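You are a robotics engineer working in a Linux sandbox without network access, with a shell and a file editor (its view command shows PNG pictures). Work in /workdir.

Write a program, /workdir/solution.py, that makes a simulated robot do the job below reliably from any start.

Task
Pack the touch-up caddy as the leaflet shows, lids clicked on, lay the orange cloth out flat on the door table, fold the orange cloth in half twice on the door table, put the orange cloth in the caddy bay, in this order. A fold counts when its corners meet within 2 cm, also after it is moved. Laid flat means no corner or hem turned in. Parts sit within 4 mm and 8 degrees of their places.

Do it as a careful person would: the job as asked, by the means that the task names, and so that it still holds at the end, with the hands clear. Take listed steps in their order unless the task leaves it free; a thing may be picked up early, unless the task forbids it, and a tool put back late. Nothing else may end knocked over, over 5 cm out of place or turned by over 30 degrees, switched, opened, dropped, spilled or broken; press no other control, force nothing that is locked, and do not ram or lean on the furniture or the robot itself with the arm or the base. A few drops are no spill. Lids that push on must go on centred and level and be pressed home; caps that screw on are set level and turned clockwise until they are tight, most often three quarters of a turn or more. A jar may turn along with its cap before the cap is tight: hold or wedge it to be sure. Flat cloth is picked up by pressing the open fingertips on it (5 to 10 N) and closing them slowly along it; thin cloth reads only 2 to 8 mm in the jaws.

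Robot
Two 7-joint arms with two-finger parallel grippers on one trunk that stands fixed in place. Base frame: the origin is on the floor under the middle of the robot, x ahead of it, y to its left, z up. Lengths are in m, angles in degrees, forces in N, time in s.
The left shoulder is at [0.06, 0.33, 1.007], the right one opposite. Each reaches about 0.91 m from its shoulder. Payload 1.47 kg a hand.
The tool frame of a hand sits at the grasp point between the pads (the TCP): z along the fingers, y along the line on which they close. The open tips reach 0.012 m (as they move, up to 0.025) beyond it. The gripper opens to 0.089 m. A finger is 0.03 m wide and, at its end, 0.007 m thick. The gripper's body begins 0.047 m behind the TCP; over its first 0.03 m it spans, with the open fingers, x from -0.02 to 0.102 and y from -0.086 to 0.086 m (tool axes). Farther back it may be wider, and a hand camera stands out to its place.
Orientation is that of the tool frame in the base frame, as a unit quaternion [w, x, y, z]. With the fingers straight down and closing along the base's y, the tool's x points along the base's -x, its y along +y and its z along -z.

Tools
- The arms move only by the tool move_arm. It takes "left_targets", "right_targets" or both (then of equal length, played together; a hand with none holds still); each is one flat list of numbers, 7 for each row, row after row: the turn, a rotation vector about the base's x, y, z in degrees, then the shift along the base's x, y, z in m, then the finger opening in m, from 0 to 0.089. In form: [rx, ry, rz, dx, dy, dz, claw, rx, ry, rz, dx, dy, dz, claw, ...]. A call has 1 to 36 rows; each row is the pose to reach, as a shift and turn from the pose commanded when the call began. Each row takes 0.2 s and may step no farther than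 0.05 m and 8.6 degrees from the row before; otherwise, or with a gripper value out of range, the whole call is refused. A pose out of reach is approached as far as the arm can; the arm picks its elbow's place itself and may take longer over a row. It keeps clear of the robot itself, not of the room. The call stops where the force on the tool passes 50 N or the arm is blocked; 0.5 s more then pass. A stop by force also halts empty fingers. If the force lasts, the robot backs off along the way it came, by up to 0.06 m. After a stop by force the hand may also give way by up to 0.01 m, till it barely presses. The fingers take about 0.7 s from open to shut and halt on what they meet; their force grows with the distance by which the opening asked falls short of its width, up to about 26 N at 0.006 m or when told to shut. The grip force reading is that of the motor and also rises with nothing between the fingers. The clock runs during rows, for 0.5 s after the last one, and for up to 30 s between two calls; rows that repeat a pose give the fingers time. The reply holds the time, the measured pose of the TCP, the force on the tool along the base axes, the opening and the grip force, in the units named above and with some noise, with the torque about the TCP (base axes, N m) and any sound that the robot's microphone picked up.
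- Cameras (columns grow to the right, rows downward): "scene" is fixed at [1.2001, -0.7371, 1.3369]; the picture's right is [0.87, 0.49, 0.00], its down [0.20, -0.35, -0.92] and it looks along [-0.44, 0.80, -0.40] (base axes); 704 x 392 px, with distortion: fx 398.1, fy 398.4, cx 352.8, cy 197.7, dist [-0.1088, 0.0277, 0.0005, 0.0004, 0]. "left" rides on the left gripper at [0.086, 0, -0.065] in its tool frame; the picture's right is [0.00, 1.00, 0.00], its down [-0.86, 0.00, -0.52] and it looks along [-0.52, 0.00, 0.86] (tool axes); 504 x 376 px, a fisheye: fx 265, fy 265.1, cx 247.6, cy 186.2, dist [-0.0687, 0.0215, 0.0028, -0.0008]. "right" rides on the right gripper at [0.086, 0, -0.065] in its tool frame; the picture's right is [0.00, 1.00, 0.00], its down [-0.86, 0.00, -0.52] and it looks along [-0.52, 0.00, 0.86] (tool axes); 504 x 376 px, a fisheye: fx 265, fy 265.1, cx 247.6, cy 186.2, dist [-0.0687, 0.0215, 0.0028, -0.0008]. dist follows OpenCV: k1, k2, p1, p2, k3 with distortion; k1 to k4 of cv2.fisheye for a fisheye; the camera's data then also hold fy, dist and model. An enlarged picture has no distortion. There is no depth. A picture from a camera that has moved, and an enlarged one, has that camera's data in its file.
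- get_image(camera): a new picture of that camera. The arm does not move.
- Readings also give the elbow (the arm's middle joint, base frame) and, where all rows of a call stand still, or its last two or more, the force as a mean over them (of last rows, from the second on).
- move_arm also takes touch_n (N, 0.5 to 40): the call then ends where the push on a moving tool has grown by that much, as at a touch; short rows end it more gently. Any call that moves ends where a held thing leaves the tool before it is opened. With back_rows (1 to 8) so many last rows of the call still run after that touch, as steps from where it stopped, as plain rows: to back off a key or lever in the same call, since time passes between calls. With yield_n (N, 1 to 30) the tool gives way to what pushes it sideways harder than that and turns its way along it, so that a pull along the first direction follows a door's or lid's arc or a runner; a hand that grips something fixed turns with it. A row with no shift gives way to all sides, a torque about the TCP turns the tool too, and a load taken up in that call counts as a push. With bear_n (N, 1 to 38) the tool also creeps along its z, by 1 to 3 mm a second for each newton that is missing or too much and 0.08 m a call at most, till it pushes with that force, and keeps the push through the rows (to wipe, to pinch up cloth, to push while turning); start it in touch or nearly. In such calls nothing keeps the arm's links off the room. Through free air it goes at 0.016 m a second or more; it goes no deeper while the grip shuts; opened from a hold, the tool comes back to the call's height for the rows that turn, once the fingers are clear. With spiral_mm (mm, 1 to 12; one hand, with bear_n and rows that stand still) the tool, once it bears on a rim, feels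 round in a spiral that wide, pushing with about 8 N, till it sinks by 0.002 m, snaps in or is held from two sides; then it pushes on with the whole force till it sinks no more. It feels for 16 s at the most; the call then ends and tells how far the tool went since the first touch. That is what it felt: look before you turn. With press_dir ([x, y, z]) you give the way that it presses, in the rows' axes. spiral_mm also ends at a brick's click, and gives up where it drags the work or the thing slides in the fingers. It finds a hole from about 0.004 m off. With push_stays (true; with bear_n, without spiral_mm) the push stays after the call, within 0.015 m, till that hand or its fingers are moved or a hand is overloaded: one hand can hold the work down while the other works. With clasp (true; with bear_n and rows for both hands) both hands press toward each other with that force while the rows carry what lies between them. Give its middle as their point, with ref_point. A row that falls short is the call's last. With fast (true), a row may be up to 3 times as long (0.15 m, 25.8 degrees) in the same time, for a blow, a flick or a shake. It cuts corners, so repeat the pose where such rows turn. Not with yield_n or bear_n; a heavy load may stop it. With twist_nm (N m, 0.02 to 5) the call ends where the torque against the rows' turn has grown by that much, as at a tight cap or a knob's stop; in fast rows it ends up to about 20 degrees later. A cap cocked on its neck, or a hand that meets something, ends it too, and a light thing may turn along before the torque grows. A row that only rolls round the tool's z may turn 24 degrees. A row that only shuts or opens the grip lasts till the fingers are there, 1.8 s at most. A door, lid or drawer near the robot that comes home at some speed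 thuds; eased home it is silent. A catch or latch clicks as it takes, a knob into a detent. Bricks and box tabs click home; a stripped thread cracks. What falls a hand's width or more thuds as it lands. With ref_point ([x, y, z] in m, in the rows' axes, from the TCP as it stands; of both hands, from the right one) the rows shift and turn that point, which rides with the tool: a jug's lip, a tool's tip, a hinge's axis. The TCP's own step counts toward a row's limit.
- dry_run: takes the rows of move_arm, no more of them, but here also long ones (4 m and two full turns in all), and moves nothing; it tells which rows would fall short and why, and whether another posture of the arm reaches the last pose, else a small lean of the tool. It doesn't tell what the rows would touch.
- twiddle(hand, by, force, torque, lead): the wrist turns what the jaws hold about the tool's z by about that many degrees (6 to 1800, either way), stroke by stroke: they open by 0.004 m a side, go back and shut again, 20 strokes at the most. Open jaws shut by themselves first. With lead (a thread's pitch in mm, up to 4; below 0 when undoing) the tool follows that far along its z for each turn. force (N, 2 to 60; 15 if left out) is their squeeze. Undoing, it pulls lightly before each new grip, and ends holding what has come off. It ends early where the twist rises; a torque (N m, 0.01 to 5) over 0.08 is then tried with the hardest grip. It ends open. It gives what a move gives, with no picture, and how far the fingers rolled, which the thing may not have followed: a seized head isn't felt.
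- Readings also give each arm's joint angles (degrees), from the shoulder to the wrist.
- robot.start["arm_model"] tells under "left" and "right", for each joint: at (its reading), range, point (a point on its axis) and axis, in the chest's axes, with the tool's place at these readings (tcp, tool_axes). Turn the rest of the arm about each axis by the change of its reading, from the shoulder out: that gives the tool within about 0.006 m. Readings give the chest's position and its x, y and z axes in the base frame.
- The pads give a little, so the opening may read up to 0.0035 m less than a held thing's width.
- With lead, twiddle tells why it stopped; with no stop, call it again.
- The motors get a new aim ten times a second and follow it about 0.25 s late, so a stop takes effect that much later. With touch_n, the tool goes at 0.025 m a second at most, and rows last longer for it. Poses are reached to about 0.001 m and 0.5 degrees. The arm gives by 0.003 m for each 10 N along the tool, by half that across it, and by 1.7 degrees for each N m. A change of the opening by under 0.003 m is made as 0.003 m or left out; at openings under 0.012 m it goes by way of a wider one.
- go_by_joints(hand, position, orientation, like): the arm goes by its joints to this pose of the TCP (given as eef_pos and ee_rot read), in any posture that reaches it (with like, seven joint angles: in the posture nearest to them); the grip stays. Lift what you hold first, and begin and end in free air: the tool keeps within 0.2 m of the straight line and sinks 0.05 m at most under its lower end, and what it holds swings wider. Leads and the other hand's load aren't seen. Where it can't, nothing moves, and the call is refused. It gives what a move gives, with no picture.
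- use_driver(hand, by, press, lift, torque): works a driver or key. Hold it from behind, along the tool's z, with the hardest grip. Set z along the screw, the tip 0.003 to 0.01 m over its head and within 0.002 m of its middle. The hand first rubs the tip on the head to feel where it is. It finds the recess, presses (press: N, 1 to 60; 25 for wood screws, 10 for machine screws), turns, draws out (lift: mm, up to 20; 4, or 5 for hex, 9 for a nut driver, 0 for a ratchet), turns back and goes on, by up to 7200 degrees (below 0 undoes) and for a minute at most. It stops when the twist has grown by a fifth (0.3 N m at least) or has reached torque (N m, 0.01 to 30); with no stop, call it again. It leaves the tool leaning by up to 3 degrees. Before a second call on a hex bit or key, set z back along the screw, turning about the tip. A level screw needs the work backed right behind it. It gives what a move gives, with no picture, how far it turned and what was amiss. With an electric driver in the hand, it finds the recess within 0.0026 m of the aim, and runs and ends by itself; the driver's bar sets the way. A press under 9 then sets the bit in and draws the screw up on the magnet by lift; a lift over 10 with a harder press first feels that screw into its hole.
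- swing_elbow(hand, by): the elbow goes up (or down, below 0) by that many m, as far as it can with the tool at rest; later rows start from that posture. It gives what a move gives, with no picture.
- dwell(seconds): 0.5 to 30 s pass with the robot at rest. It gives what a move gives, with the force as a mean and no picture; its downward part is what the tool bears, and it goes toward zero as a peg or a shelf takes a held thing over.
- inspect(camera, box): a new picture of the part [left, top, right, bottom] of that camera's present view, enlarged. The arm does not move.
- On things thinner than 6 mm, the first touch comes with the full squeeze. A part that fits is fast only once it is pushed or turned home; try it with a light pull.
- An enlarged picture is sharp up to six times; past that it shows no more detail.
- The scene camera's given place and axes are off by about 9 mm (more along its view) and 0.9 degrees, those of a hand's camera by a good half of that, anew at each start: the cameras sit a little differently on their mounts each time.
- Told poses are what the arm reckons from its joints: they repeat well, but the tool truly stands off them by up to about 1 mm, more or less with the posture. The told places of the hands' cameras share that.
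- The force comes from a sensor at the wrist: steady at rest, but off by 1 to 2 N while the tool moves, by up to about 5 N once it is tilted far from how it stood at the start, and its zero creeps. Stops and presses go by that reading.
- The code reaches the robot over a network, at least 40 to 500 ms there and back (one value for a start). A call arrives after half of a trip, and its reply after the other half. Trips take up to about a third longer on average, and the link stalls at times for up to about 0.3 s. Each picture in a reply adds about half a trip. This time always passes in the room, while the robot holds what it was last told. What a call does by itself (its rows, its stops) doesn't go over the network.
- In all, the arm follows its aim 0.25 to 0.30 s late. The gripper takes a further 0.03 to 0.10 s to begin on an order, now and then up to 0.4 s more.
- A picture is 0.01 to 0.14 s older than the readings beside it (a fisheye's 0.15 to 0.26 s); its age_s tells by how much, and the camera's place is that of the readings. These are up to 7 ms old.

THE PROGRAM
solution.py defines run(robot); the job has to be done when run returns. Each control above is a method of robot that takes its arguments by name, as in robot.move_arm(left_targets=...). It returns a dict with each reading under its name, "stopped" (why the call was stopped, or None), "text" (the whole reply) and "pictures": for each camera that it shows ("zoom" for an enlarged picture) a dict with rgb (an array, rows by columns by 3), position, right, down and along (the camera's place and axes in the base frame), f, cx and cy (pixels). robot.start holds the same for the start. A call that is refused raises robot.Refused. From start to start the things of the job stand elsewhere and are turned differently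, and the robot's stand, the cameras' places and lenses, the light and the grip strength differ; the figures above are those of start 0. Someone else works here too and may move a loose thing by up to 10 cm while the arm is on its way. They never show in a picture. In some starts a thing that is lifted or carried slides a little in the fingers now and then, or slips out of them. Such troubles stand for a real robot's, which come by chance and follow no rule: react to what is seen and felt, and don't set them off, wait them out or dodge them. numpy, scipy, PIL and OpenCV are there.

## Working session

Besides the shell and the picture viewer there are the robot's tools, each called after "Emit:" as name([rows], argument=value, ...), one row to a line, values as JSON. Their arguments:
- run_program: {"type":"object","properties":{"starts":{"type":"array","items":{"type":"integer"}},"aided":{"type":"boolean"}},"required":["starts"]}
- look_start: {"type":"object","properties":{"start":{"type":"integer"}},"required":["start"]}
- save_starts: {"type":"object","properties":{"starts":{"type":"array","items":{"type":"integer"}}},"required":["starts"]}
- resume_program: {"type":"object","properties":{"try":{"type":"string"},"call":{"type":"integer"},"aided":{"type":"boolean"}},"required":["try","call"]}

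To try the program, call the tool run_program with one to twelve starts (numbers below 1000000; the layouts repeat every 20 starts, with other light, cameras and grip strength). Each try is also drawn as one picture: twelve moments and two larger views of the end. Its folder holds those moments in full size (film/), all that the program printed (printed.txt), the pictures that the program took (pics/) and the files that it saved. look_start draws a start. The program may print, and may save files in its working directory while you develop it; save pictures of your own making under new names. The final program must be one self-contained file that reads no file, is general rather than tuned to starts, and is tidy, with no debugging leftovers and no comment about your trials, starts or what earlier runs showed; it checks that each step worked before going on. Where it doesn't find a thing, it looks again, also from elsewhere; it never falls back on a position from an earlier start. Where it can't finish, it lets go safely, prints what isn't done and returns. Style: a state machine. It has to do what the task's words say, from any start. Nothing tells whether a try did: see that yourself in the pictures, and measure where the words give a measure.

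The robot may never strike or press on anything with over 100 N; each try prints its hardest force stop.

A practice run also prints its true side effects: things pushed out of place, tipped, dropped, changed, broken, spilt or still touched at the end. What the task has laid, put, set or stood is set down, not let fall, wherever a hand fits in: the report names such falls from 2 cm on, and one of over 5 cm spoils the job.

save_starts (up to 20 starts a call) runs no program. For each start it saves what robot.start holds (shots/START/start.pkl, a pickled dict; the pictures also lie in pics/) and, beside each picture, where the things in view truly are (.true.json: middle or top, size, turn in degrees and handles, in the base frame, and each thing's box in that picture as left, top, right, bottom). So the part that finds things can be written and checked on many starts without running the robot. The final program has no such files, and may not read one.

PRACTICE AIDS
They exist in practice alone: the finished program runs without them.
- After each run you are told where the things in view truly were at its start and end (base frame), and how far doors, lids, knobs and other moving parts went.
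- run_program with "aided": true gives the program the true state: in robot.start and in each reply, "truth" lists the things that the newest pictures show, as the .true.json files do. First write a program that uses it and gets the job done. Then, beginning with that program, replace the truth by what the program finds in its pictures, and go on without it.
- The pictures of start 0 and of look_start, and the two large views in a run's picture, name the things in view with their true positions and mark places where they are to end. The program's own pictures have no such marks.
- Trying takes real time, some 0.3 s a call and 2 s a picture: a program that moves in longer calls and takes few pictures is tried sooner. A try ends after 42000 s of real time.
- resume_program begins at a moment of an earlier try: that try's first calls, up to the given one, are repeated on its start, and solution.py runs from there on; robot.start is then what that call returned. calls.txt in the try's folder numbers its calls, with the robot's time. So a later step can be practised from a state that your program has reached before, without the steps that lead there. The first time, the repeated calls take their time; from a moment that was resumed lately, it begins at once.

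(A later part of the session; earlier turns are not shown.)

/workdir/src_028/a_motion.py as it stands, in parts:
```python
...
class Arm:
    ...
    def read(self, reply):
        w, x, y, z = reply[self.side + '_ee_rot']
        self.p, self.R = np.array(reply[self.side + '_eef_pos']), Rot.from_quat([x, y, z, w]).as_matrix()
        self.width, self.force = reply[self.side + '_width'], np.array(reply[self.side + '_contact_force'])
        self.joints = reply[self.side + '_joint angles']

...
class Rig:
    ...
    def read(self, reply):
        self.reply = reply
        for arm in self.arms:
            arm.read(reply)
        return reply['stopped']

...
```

```bash
cd /workdir; cat src/z_dbg.py; cat dev/x9.py; ls runs/028_start41 | head -80; cat dev/rows.py
```

```text
import builtins, pickle
from itertools import combinations
np.set_printoptions(precision=3, suppress=True, linewidth=220)
DBG = dict(n=0, stop=None, state='')
def dbg(*a):
    with open('log.txt', 'a') as f: builtins.print(*a, file=f)
def tru(things):
    d = {}
    for t in things or []: d.setdefault(t['name'], t)
    return d
def true_near(things, xy):
    c = [t for t in things or [] if 'centre' in t and 'yaw' in t]
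    t = min(c, key=lambda t: np.linalg.norm(np.array(t['centre'][:2]) - xy[:2]), default=None)
    return t and (t['centre'], t['yaw'], t.get('tilt'))
def heard(rig): return [l.replace('the force on the tool changed by as much as was asked; ', 'TOUCH').replace("the commanded pose now lies on the row's line, as far along as the tool got", '').replace('stopped in ', '') for l in rig.reply['text'].split('\n') if not l.startswith(('left_', 'right_', 'time', 'chest', 'left joints', 'right joints', 'hardest', 'stops so'))][:3]
def dbg_move(rig, part, options):
    miss = {a.side: ((a.p - t[-1][0]) * 1e3).round() for a, t in part.items()}
    with open('joints.txt', 'a') as f: builtins.print(rig.reply['time_s'], DBG['state'], *[(a.side[0], a.p, np.round(a.joints).astype(int).tolist()) for a in part], heard(rig) or '', file=f)
    if 'touch_n' not in options and 'bear_n' not in options and (rig.reply['stopped'] or max(length(m) for m in miss.values()) > 5): dbg('  !move', rig.reply['time_s'], miss, str(heard(rig))[:400])
def dbg_save(im, tag):
    im = np.ascontiguousarray(im); cv2.putText(im, '%s %s' % (DBG.get('k', ''), tag), (5, im.shape[0] - 8), 0, 0.7, (255, 255, 255)); cv2.imwrite('see%02d.png' % DBG['n'], im); DBG['n'] += 1
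def dbg_cloth(s):
    o = s.outline; c = tru(s.eye.truth).get('orange cloth'); C = np.array(c['own_corners']) if c else np.zeros((4, 3))
    dbg('SEE', DBG['n'], DBG['state'], s.last, 't', s.rig.reply['time_s'], 'share %.3f' % o.share, 'sides', (o.sides * 1e3).round(), 'gaps', (o.gaps * 1e3).round(), c and c['lies_open'], 'd', (np.array([length(a - b) for a, b in combinations(C, 2)]) * 1e3).round(), 'z', (C[:, 2] * 1e3 - 880).round())
    im = np.clip(o.plan.rgb, 0, 255).astype(np.uint8)[..., ::-1].copy()
    for t in o.tips: cv2.putText(im, '%d' % t.angle, tuple(o.plan.cells(t.xy).astype(int).tolist()), 0, 0.4, (255, 255, 255))
    for k, q in enumerate(C): cv2.circle(im, tuple(o.plan.cells(q).astype(int).tolist()), 2, (255, 0, 0), -1); cv2.putText(im, 'abcd'[k], tuple((o.plan.cells(q + 0.012 * at(unit(o.middle - q[:2]), 0)) + (-4, 4)).astype(int).tolist()), 0, 0.45, (255, 60, 0))
    with open('outlines.pkl', 'ab') as f: pickle.dump(dict(n=DBG['n'], rgb=o.plan.rgb.astype(np.uint8), origin=o.plan.origin, wood=s.job.wood, C=C, last=s.last), f)
    big = np.full((430, 500, 3), 60, np.uint8); h, w = min(im.shape[0], 430), min(im.shape[1], 500); big[(430 - h) // 2:(430 - h) // 2 + h, (500 - w) // 2:(500 - w) // 2 + w] = im[:h, :w]
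    dbg_save(big, '%s %s' % (DBG['state'][:11], s.last or ''))
def dbg_shot(s, tag, xy, half=0.19, z=0.98):
    cam = DBG['scene']; d = (at(xy, z) - cam['position']) @ np.stack([cam['right'], cam['down'], cam['along']], 1); u = np.array([cam['cx'], cam['cy']]) + cam['f'] * d[:2] / d[2]; h = cam['f'] * half / d[2]
    try: r = s.rig.robot.inspect(camera='scene', box=[int(v) for v in (*np.clip(u - (h, 0.86 * h), 0, (660, 350)), *np.clip(u + (h, 0.86 * h), 40, (704, 392)))])
    except Exception as e: return dbg('no shot', e)
    c = tru(r.get('truth')).get('orange cloth'); dbg('SHOT', DBG['n'], tag, s.left.width, s.right.width, c and c['own_corners']); dbg_save(cv2.resize(r['pictures']['zoom']['rgb'][..., ::-1], (500, 430)), tag)
def dbg_stand(s, pose):
    t = tru(s.eye.truth).get('leaflet'); dbg('stand', pose, round(spot_stand.score, 2), t and (t['centre'], t['yaw']))
def dbg_state(job, state):
    DBG['state'] = state.__name__
    if state.__self__ is not job.packing: dbg('>', state.__name__, job.rig.reply['time_s'])
    dbg_hook(job, state)
def dbg_begin(job, state):
    robot = job.rig.robot; pics = robot.start.setdefault('pictures', {})
    for cam in ('left', 'scene'):
        if cam not in pics: pics.update(robot.get_image(camera=cam)['pictures'])
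    DBG['scene'] = pics['scene']
    return dbg_first(job, state)
def dbg_hook(job, state): pass
def dbg_first(job, state): return state
def dbg_carry(s, route): return route
import traceback
class Dropped(Exception): pass
RNG = None; DROPPED = set()
def dbg_carry(s, route):
    if DBG['state'] != 'seat_part' or not DBG['drops'] or id(s.seat) in DROPPED or RNG.random() > 0.65: return route
    DROPPED.add(id(s.seat)); n = len(route); k = int(n * RNG.uniform(0.15, 1) ** 0.6); wide = s.way.span + 0.005
    dbg('   DROP at row', k, 'of', n, 'route', (np.array([p for p, R in route[::2]]) * 1e3).round().astype(int).tolist())
    s.rig.go(s.arm, *route[:k], *[(*g, wide) for g in (route + route[-1:] * 2)[k:k + 2]], step=0.025); raise Dropped
def collect(job):
    s, rig, eye = job.packing, job.rig, job.eye; part = s.way.part; rig.go(s.arm, (s.arm.p + 0.05 * UP, None)); pics = []; things = {}
    for side in (0, 0.13, -0.13):
        middle = placed(job.rack, (-0.09, 0))
        rig.go(s.arm, (at(s.arm.p, max(s.arm.p[2], 1.02)), None), (*eye.pose(at(middle + (0.03 if side else -0.06, side), 1.27), 0, 25), WIDE), still=1)
        pics.append(eye.look(middle, 0.19).picture)
        if not side: things = eye.truth
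    name = {'lid': 'jar lid', 'marker': 'stain marker', 'jar': part.colour + ' touch-up jar', 'stick': part.colour + ' wax stick'}[part.kind.name]
    known = [p.pose for p in s.seated() + s.loose if p is not part and p.kind is part.kind and p.colour == part.colour]
    t = max([t for t in things if t['name'] == name], key=lambda t: min([length(k[:2] - t['centre'][:2]) for k in known] + [1]))
    dbg('   LANDED', name, t['centre'], t['yaw'], t['tilt'], t['foot_top_z'])
    c = np.array(t['centre']); regular = t['tilt'] < 3 and abs(t['foot_top_z'][0] - ground(job.rack, c)) < 0.002
    for off in [] if regular else [(-0.04, 0), (0.03, 0.07), (0.03, -0.07)]:
        rig.go(s.arm, (*eye.pose(at(c[:2] + off, 1.13), 10, 28), WIDE), still=1); pics.append(eye.look(c, 0.06, c[2]).picture)
    with open('drops.pkl', 'ab') as f: pickle.dump(dict(pics=pics, things=things, t=t, mount=eye.mount, rack=job.rack, wood=job.wood, seats=[(x.kind.name, x.colour, x.spot, x.filled) for x in s.seats]), f)
    return regular
def run(robot):
    global RNG
    job = Job(robot); state = dbg_begin(job, job.get_ready); errors = 0; Folding.MOST_LAYS = 9; folds = 0
    RNG = np.random.default_rng(int(robot.start['pictures']['left']['rgb'].astype(int).sum())); DBG['drops'] = RNG.random() < 0.72; dbg('drops', DBG['drops'])
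    while state:
        try:
            dbg_state(job, state)
            if state.__name__ == 'look_at_cloth' and folds: state = job.standing.bring_back
            folds += state.__name__ == 'fold_second'
            if state.__name__ == 'put_back' and job.rig.left.width < job.packing.way.span - 0.005: dbg('   REAL SLIP'); raise Dropped
            state = state()
        except Dropped:
            s = job.packing; state = s.survey_parts
            try: regular = collect(job)
            except Exception: dbg('ERROR', traceback.format_exc()[-600:]); regular = False
            if not regular:
                s.seats = [x for x in s.seats if x is not s.seat and not (s.seat.kind is JAR and x.kind is LID and x.spot[1] == s.seat.spot[1])]
        except Exception as e:
            dbg('ERROR', traceback.format_exc()[-600:]); errors += 1
            if errors > 2: break
            owner = state.__self__
            state = job.standing.note_place if owner is job.packing and job.wood is not None else job.give_up
    dbg('UNDONE', job.undone(), job.rig.reply['time_s'])
calls.txt
drops.pkl
film
film.png
joints.txt
log.txt
outlines.pkl
pics
printed.txt
see00.png
see01.png
see02.png
see03.png
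see04.png
see05.png
see06.png
see07.png
see08.png
see09.png
see10.png
see11.png
see12.png
solution.py
import sys,glob,cv2,numpy as np
run,w,sl=sys.argv[1],int(sys.argv[2]),sys.argv[3]; h=int(w*0.86); rows=[]
for s in sys.argv[4:]:
    fs=eval('sorted(glob.glob("runs/%s_start%s/see*.png"))[%s]'%(run,s,sl)); ims=[cv2.resize(cv2.imread(f),(w,h),interpolation=cv2.INTER_AREA) for f in fs]
    for i,f in zip(ims,fs): cv2.putText(i,s+'.'+f[-6:-4],(2,12),0,0.45,(0,255,255))
    rows.append(np.hstack(ims) if ims else np.zeros((h,w,3),np.uint8))
W=max(r.shape[1] for r in rows); cv2.imwrite('tmp/z.png',np.vstack([np.pad(r,((0,0),(0,W-r.shape[1]),(0,0))) for r in rows]))
```

```bash
cd /workdir; python - <<'E'
import cv2,numpy as np,re
rows=[]
for s in (41,42,43,44,45,47,49,51,56,57):
    L=open(f'runs/028_start{s}/log.txt').read()
    a=int(re.findall(r'SEE (\d+) check_first_fold',L)[-1]); 
    ims=[cv2.imread(f'runs/028_start{s}/see{k:02d}.png') for k in (a,a+1,a+2)]
    ims=[cv2.resize(i,(330,284),interpolation=cv2.INTER_AREA) for i in ims]
    cv2.putText(ims[0],str(s),(2,14),0,0.6,(0,255,255))
    rows.append(np.hstack(ims))
cv2.imwrite('tmp/z.png',np.vstack([np.hstack(rows[i:i+2]) for i in range(0,10,2)]))
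E
```

```text
(no output)
```

View /workdir/tmp/z.png

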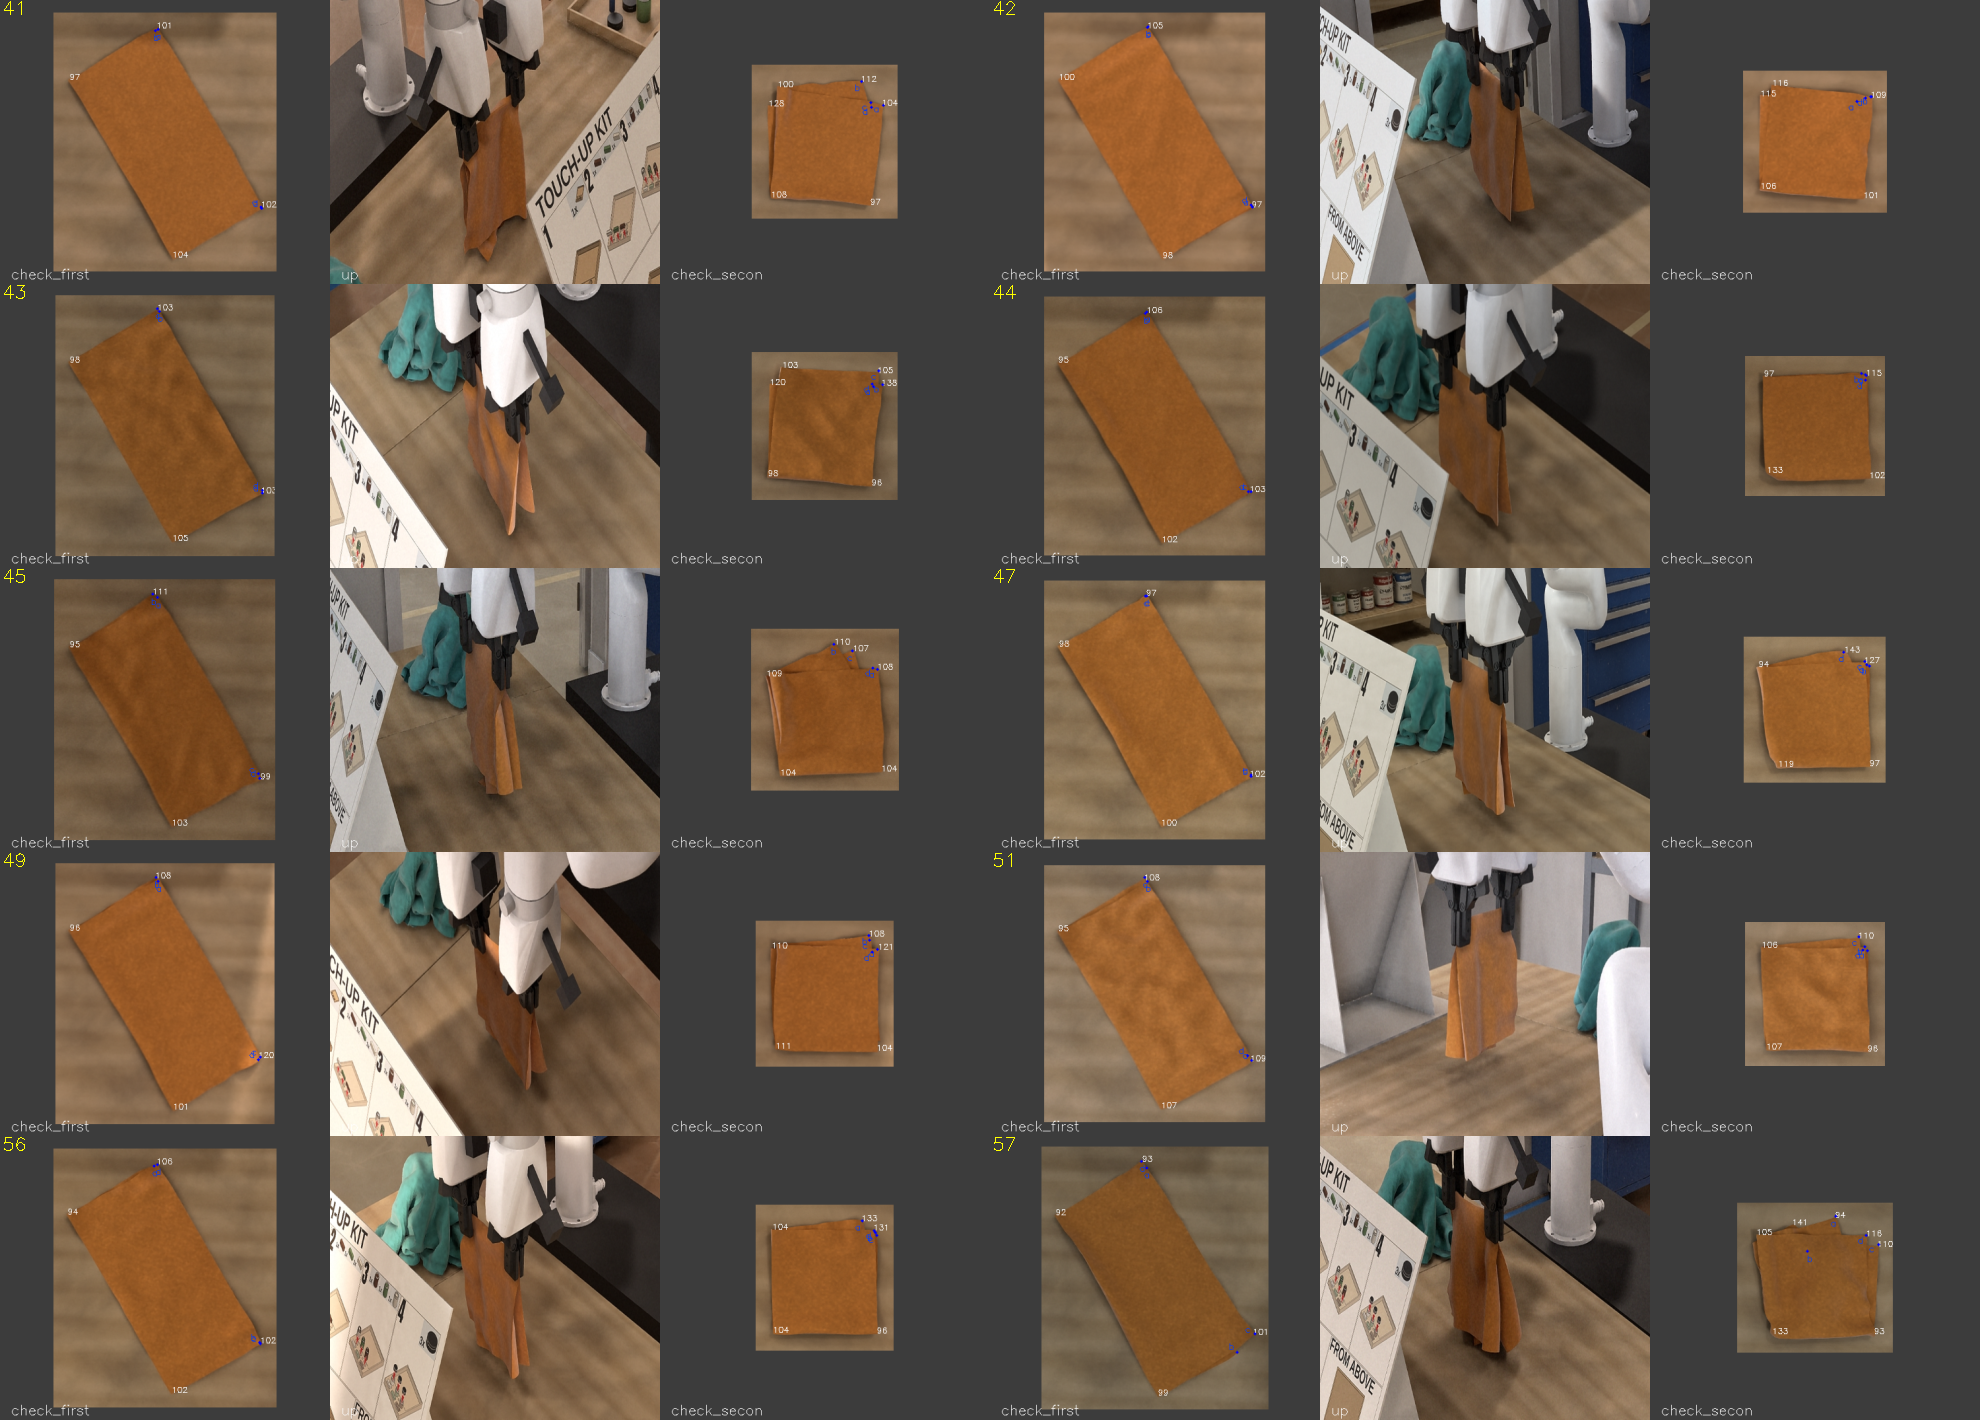

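```bash
cd /workdir
python - <<'E'
import cv2,numpy as np,re
rows=[]
for s in (44,49,51):
    L=open(f'runs/028_start{s}/log.txt').read()
    a=int(re.findall(r'SHOT (\d+) scooped',L)[-1]); 
    ims=[cv2.imread(f'runs/028_start{s}/see{k:02d}.png') for k in range(a,a+5)]
    ims=[cv2.resize(i,(400,344),interpolation=cv2.INTER_AREA) for i in ims]
    cv2.putText(ims[0],str(s),(2,14),0,0.6,(0,255,255))
    rows.append(np.hstack(ims))
cv2.imwrite('tmp/z.png',np.vstack(rows))
E
cat dev/kin.py; cat tmp/fake.py; cat tmp/t4.py | head -70
```

```text
import numpy as np, pickle
from scipy.spatial.transform import Rotation as Rot
from scipy.optimize import least_squares
class Arm:
    def __init__(s, start, side):
        m=start['arm_model'][side]
        s.at=np.radians(m['at']); s.rng=np.radians(m['range'])
        c=np.array(start['chest position'])
        s.pt=np.array(m['point'])+c; s.ax=np.array(m['axis']); s.ax/=np.linalg.norm(s.ax,axis=1)[:,None]
        s.tcp=np.array(m['tcp'])+c; s.R0=np.array(m['tool_axes']).T
    def fk(s,q):
        R=np.eye(3); t=np.zeros(3); pts=[]
        for i in range(7):
            pts.append(R@s.pt[i]+t)
            Ri=Rot.from_rotvec(s.ax[i]*(q[i]-s.at[i])).as_matrix()
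            t=t+R@(s.pt[i]-Ri@s.pt[i]); R=R@Ri
        return R@s.tcp+t, R@s.R0, np.array(pts)
    def ik(s,p,R,q0=None):
        q0=s.at if q0 is None else q0
        def f(q):
            a,b,_=s.fk(q)
            return np.r_[a-p,0.2*Rot.from_matrix(b@R.T).as_rotvec(),1e-3*(q-q0)]
        r=least_squares(f,q0,bounds=(s.rng[:,0],s.rng[:,1]))
        return r.x,np.linalg.norm(r.fun[:6])
def tool(yaw,tilt):
    # yaw: heading of the lean; closing axis horizontal
    return Rot.from_euler('z',yaw,degrees=True).as_matrix()@Rot.from_euler('y',-tilt,degrees=True).as_matrix()@np.diag([-1.,1,-1])
if __name__=='__main__':
    st=pickle.load(open('/workdir/shots/3/start.pkl','rb'))
    L=Arm(st,'left')
    print(np.round(L.pt,4),L.tcp)
    for name,p,yaws in [('slot hi',(0.695,0.75,0.91),(0,90)),('slot hi up',(0.695,0.75,0.98),(0,90)),('jar hi',(0.655,0.75,0.93),(0,35)),('jar hi up',(0.655,0.75,1.0),(0,35)),('stick out',(0.65,0.82,0.9),(0,40,90)),('c',(0.8,0.35,0.9),(0,)),('c',(0.85,0.35,0.9),(0,)),('c',(0.9,0.35,0.9),(0,)),('c',(0.85,0.55,0.9),(15,)),('c',(0.85,0.15,0.9),(-15,))]:
        for yaw in yaws:
            for tilt in range(0,70,3):
                q,e=L.ik(np.array(p),tool(yaw,tilt))
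                if e<1.5e-3 and False: pass
                a,b,_=L.fk(q)
                if np.linalg.norm(a-p)<3e-4:
                    print(name,p,'yaw',yaw,'min tilt',tilt,np.round(np.degrees(q)));break
            else: print(name,p,yaw,'none')
import sys,glob,json,pickle,os; exec(open('/workdir/solution.py').read())
def dbg(*a): print(*a)
class FakeRobot:
    Refused=KeyError
    def __init__(s):
        s.start=pickle.load(open('/workdir/shots/0/start.pkl','rb')); s.st=dict(s.start); s.st['stopped']=None; s.st['text']=''; s.t=0
    def move_arm(s,**kw):
        for side in ('left','right'):
            if side+'_targets' in kw:
                rows=np.reshape(kw[side+'_targets'],(-1,7)); d=np.diff(np.vstack([np.zeros(7),rows]),axis=0); assert np.linalg.norm(d[:,3:6],axis=1).max()<0.05
                Rs=Rot.from_rotvec(np.vstack([np.zeros(3),rows[:,:3]]),degrees=True); assert np.degrees((Rs[1:]*Rs[:-1].inv()).magnitude()).max()<8.6
                r=rows[-1]; w,x,y,z=s.st[side+'_ee_rot']; x,y,z,w=(Rot.from_rotvec(r[:3],degrees=True)*Rot.from_quat([x,y,z,w])).as_quat()
                s.st[side+'_ee_rot']=[w,x,y,z]; s.st[side+'_eef_pos']=np.array(s.st[side+'_eef_pos'])+r[3:6]; s.st[side+'_width']=max(r[6],0.002); n=len(rows)
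        s.st['time_s']+=n*0.2+0.7; return dict(s.st)
    def go_by_joints(s,hand,position,orientation,like): s.st[hand+'_eef_pos']=position; s.st[hand+'_ee_rot']=orientation; return dict(s.st)
    def dry_run(s,**k): return {'text':'ok'}
    def inspect(s,**k): return {'pictures':{'zoom':dict(s.start['pictures']['left'])}}
def outline(f,wy=0.119):
    im=cv2.imread('/workdir/'+f)[...,::-1].astype(np.float32); o=Map.__new__(Map); o.cell=0.001; o.origin=np.array([0.84,wy+0.28]); rows,cols=np.indices(im.shape[:2]); o.grid=o.xy(np.dstack([cols,rows])); o.rgb=im; o.seen=im.max(2)>0
    return Outline(o,cloth_mask(o,np.median(tints(im[50:,:60].reshape(-1,3)),0)))
os.chdir('/workdir/tmp')
exec(open('/workdir/tmp/fake.py').read())
sys.path.insert(0,'/workdir/dev'); import kin
def mk(c,ang,a,b):
    o=Map.__new__(Map); o.cell=0.001; o.origin=np.array(c)+0.25; rows,cols=np.indices((500,500)); o.grid=o.xy(np.dstack([cols,rows])); q=abs(turned(o.grid-c,-ang)); m=((q[...,0]<a/2)&(q[...,1]<b/2)).astype(np.uint8); return Outline(o,m)
Y=0.119
seq=iter([mk((.605,Y),0,.315,.315),mk((.583,Y-.015),30,.315,.158),mk((.495,Y-.03),0,.16,.16),mk((.54,.4),0,.16,.16)])
def see(s,*a):
    s.outline=next(seq); o=s.outline; print('see',o.share,o.sides,o.gaps); s.rig.move({s.left:[(*s.eye.pose([0.52, Y, 1.36], 0, 26), WIDE)],s.right:[(*s.rest(s.right),WIDE)]}); return o
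Folding.see=see
def dbg_shot(*a): pass
st=pickle.load(open('/workdir/shots/4/start.pkl','rb')); K={s:kin.Arm(st,s) for s in('left','right')}; Q={'left':np.radians([-30,0,0,80,15,60,-35]),'right':np.radians([10,-30,0,100,0,70,10])}
cloud=stand_cloud(np.array([0.921,0.1,0])); tbl=at(np.mgrid[0.4:0.8:0.004,-.1:.6:0.01].reshape(2,-1).T,TABLE); tbl=np.vstack([tbl]+[tbl[:70]-[0,0,d] for d in np.arange(0,.04,.004)])
def dbg_move(rig,tracks,options):
    for a,t in tracks.items():
        part=list(t); worst=0; qs=[]
        for p,R,c in part[::2]+part[-1:]:
            q,e=K[a.side].ik(p,R,Q[a.side]); Q[a.side]=q; worst=max(worst,e); qs.append(np.degrees(q))
        print('  ',a.side,len(part),'stand %.3f'%min(clearance(p,R,c,cloud) for p,R,c in part),'table %.4f'%min(clearance(p,R,c,tbl) for p,R,c in part),'ik %.4f'%worst,np.round(qs[-1]),np.round(np.min(qs,0))[[3,6]],np.round(np.max(qs,0))[[3,6]])
rb=FakeRobot(); rb.go_by_joints('left',[.5,.1,1.27],[0,1,0,0],0); rb.go_by_joints('right',[.42,-.3,1.17],[0,1,0,0],0); rb.start.update(rb.st); print(np.degrees(K['left'].rng).T)
job=Job(rb); job.rack=np.array([.655,.68,0]); S=job.standing; S.home=np.array([.508,.084,2]); S.pose=np.array([.921,.1,0]); F=job.folding; F.let_go_at=np.zeros((0,2)); F.outline=mk((.6,Y),10,.3,.3)
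for n in ("stroke_corners","lay_anew"): print(n); F.outline.gaps[:]=.01; getattr(F,n)()
F.outline=mk((.58,Y),3,.31,.31); F.strokes=1; F.see_in_room=lambda:F.outline
for k in range(4):
    F.outline.gaps[:]=0; F.outline.gaps[k]=.02; F.strokes=1; st_=F.look_at_cloth(); print(F.outline.corners[k],st_.__name__,[(p.xy,p.yaw,p.tilt) for p in F.pinches]); st_()
```

View /workdir/tmp/z.png

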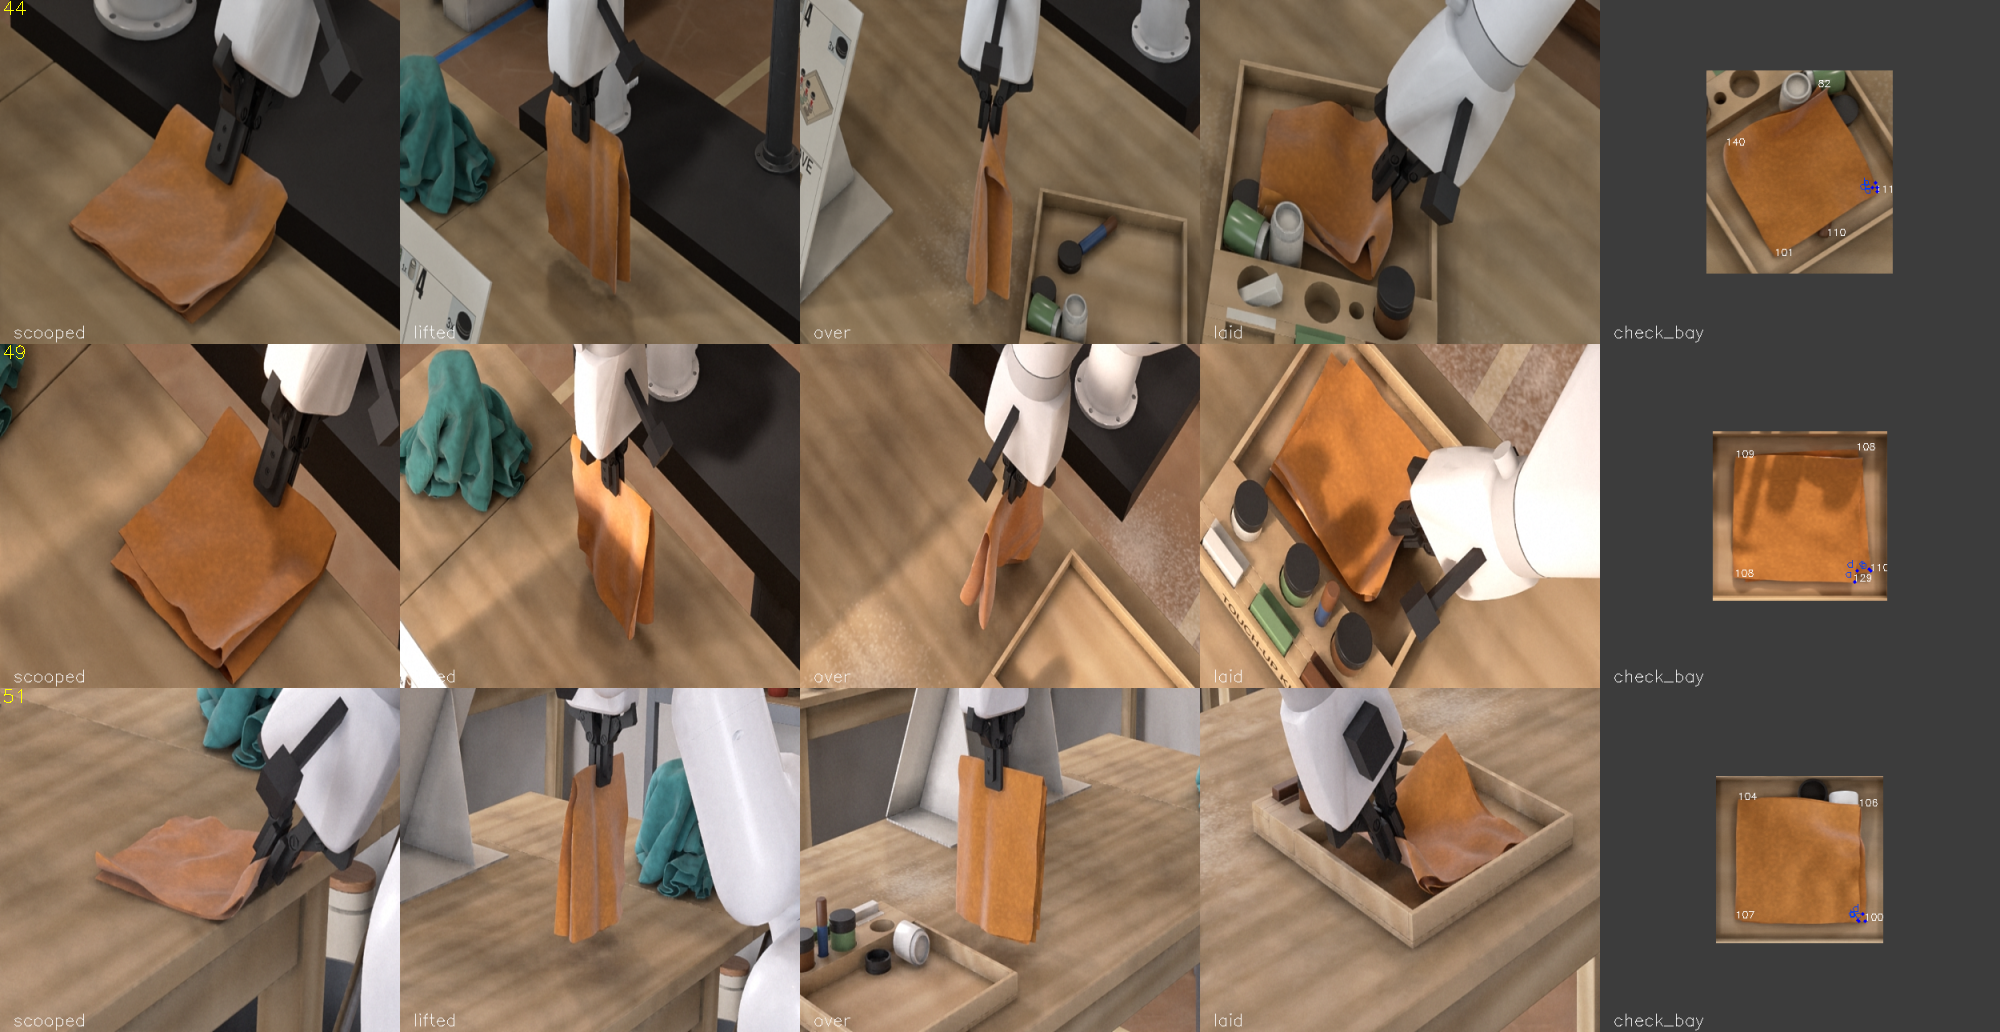

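```bash
cd /workdir; python - <<'E'
import cv2,numpy as np,re
ims=[]
for s,ks in ((53,range(4,16)),(56,range(5,14)),(58,range(2,11))):
    for k in ks:
        i=cv2.resize(cv2.imread(f'runs/028_start{s}/see{k:02d}.png'),(330,284),interpolation=cv2.INTER_AREA); cv2.putText(i,f'{s}.{k}',(2,14),0,0.55,(0,255,255)); ims.append(i)
cv2.imwrite('tmp/z.png',np.vstack([np.hstack(ims[i:i+6]) for i in range(0,30,6)]))
E
```

```text
(no output)
```

View /workdir/tmp/z.png

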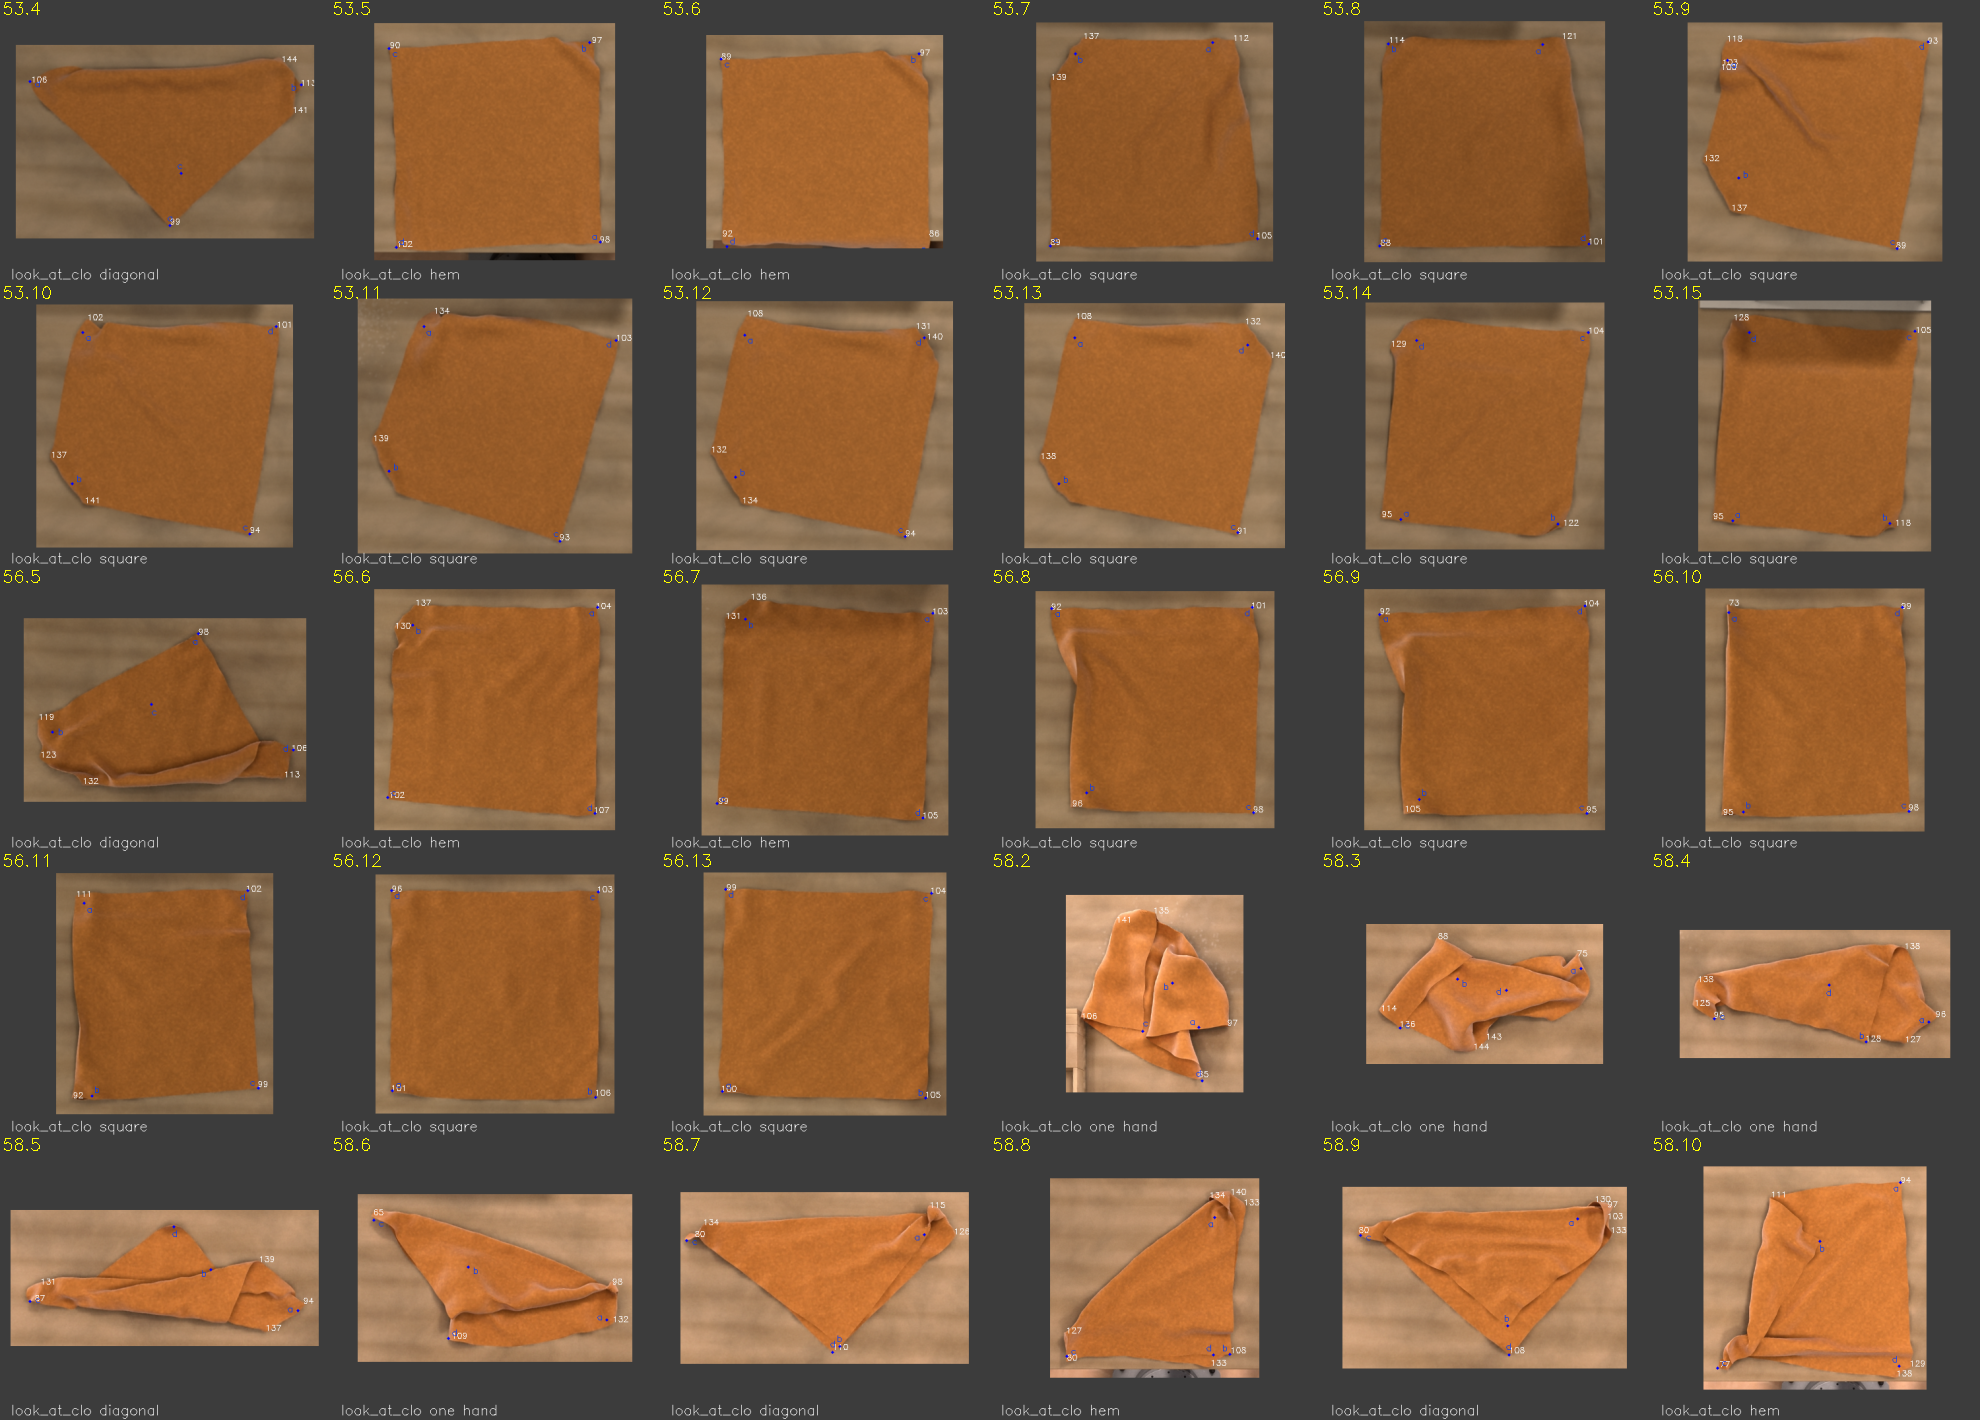

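```bash
cd /workdir; cat src/b_vis.py; ls runs/028_start53/pics | tail -5; ls runs/028_start53/pics | wc -l
```

```text
# ---------------------------------------------------------------- pictures

class View:
    """An enlarged (undistorted) picture of a hand camera, corrected for how the camera sits on its mount."""

    def __init__(self, picture, mount):
        axes = Rot.from_matrix(np.stack([picture['right'], picture['down'], picture['along']], 1)).as_matrix()
        self.picture = picture
        self.position = picture['position'] + axes @ mount[:3]
        self.axes = axes @ Rot.from_rotvec(mount[3:]).as_matrix()
        self.middle = np.array([picture['cx'], picture['cy']])

    def pixels(self, points):
        d = (points - self.position) @ self.axes
        return self.middle + self.picture['f'] * d[..., :2] / np.maximum(d[..., 2:], 1e-3)

    def points(self, pixels, z):
        rays = at((pixels - self.middle) / self.picture['f'], 1.0) @ self.axes.T
        return (self.position + rays * ((z - self.position[2]) / rays[..., 2])[..., None])[..., :2]

    def colours(self, points):
        """Colours at a two-dimensional array of points; black outside the picture."""
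        return cv2.remap(self.picture['rgb'].astype(np.float32), self.pixels(points).astype(np.float32), None, cv2.INTER_LINEAR)


class Map:
    """A view redrawn on a level plane: rows run along -x, columns along -y."""

    def __init__(self, view, centre, half, z=TABLE, cell=0.001):
        self.cell, self.origin = cell, np.asarray(centre[:2]) + half
        rows, columns = np.indices(np.round(2 * np.broadcast_to(half, 2) / cell).astype(int))
        self.grid = self.xy(np.dstack([columns, rows]))
        self.rgb = view.colours(at(self.grid, z))
        self.seen = cv2.erode((self.rgb.max(2) > 0).astype(np.uint8), np.ones((7, 7), np.uint8)) > 0

    def xy(self, cells):
        return self.origin - np.asarray(cells, float)[..., ::-1] * self.cell

    def cells(self, xy):
        return ((self.origin - np.asarray(xy)[..., :2]) / self.cell)[..., ::-1]


def tints(rgb):
    """Log ratios red/green and green/blue, and log brightness."""
    red, green, blue = np.moveaxis(np.log(rgb + 4), -1, 0)
    return np.stack([red - green, green - blue, green], -1)


class Eye:
    """The left hand's camera."""

    def __init__(self, rig):
        self.rig, self.arm, self.mount = rig, rig.left, np.zeros(6)

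    def pose(self, position, yaw=0.0, tilt=31.0):
        R = tool(yaw, tilt)
        return np.asarray(position) - R @ CAMERA_PLACE, R

    def look(self, centre, half, z=TABLE):
        """Enlarges the part of the picture that shows this patch."""
        patch = at(np.asarray(centre[:2]) + np.array([(a, b) for a in (-1, 0, 1) for b in (-1, 0, 1)]) * half, z)
        d = ((patch - self.arm.p) @ self.arm.R - CAMERA_PLACE) @ CAMERA_AXES
        lens = self.rig.robot.start['pictures']['left']
        size = np.array(lens['rgb'].shape[1::-1])
        angle = np.arccos(unit(d)[:, 2:])
        pixels = [lens['cx'], lens['cy']] + lens['f'] * unit(d[:, :2]) * angle * (1 + lens['dist'][0] * angle ** 2)
        low, high = np.clip(pixels.min(0) - 6, 0, size - 40), np.clip(pixels.max(0) + 6, 40, size)
        reply = self.rig.robot.inspect(camera='left', box=[int(v) for v in (*low, *high)])
        self.truth = reply.get('truth')  #dbg
        return View(reply['pictures']['zoom'], self.mount)


# ---------------------------------------------------------------- the caddy

RACK_TOP, BAY_FLOOR = 0.904, 0.885
PITCH = 0.07
SLOT_X, STRIP_X, MARKER_Y = 0.045, 0.0295, 0.035
BAY_MIDDLE, BAY_HALF = np.array([-0.1245, 0.0]), np.array([0.0995, 0.11])


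def circle(centre, radius, count):
    normals = along(np.arange(count) * 360 / count + 5)
    return np.hstack([centre + radius * normals, normals])


def rectangle(centre, half):
    rows = []
    for axis in (0, 1):
        normal, side = np.eye(2)[axis], np.eye(2)[1 - axis] * half
        for sign in (-1, 1):
            rows += [[*(centre + sign * normal * half + s * side), *(sign * normal)] for s in np.linspace(-0.7, 0.7, 2 + int(half[1 - axis] / 0.004))]
    return np.array(rows)


COLUMNS = -PITCH, 0.0, PITCH
RACK_RIMS = np.vstack([circle([0, y], 0.01825, 32) for y in COLUMNS] + [circle([0, MARKER_Y], 0.0076, 16)]
                      + [rectangle([SLOT_X, y], [0.008, 0.025]) for y in COLUMNS]
                      + [rectangle([STRIP_X, y], [0.0045, 0.025]) for y in COLUMNS])


def spot_rack(view, centre, half):
    """Rough pose of the rack, by its pattern of dark holes, or None."""
    plan = Map(view, centre, half, RACK_TOP, 0.002)
    light = cv2.GaussianBlur(tints(plan.rgb)[..., 2], (0, 0), 1)
    offsets = -0.002 * np.moveaxis(np.indices((141, 141)) - 70, 0, -1)
    best = 0.6, None
    for yaw in range(-45, 46, 3):
        x, y = np.moveaxis(turned(offsets, -yaw), -1, 0)
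        dark = (np.hypot(x, wrap(y, PITCH)) < 0.018) | (np.hypot(x, y - MARKER_Y) < 0.008)
        area = (abs(x) < 0.023) & (abs(y) < 0.104)
        pattern = np.where(area, dark[area].mean() - dark, 0).astype(np.float32)
        weights = area.astype(np.float32) / area.sum()
        spread = cv2.filter2D(light ** 2, -1, weights) - cv2.filter2D(light, -1, weights) ** 2
        match = cv2.filter2D(light, -1, pattern / area.sum()) / np.sqrt(np.maximum(spread, 0.01)) / pattern[area].std()
        if match.max() > best[0]:
            best = match.max(), np.array([*plan.grid.reshape(-1, 2)[match.argmax()], yaw])
    return best[1]


def find_edges(view, rims, pose, z, reach):
    """Pixels of the strongest edges across the rims (rows of point and normal), and which of them were found."""
    steps = np.arange(-reach, reach, 0.0001)
    points = at(placed(pose, rims[:, None, :2] + steps[:, None] * rims[:, None, 2:]), z)
    colours = view.colours(points)
    strength = length(gaussian_filter1d(colours, 3, axis=1, order=1))
    best = strength.argmax(1)
    found = (best > 0) & (best < len(steps) - 1) & (strength.max(1) > 0.6) & (colours.max(2).min(1) > 0)
    return view.pixels(points[np.arange(len(best)), best]), found


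def fit_rims(pictures, mount, rims, pose, z, reaches, free_mount=False):
    """Fits the pose of rims at height z, and on request the camera's mount, to the pictures. Also gives the share of the rims that agree."""
    spread = np.repeat([0.004, 0.008], 3)

    def views(guess):
        return [View(picture, guess[3:] * spread if free_mount else mount) for picture in pictures]

    def misses(guess):
        gaps = [((turned(view.points(pixels, z) - guess[:2], -guess[2]) - rims[:, :2]) * rims[:, 2:]).sum(1)[found]
                for view, (pixels, found) in zip(views(guess), edges)]
        return np.concatenate([*gaps, 0.0003 * guess[3:], [1e-5 * (guess[2] - pose[2])]]) / 0.0003

    fitted = np.r_[pose, mount / spread] if free_mount else np.array(pose, float)
    for reach in reaches:
        edges = [find_edges(view, rims, fitted[:3], z, reach) for view in views(fitted)]
        fitted = least_squares(misses, fitted, loss='cauchy', f_scale=reach / 0.001, x_scale='jac', max_nfev=40).x
    agreeing = (abs(misses(fitted)) < 2.5).sum() / len(rims) / len(pictures)
    return fitted[:3], fitted[3:] * spread if free_mount else mount, agreeing
524_zoom.png
528_zoom.json
528_zoom.png
534_zoom.json
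534_zoom.png
246
```

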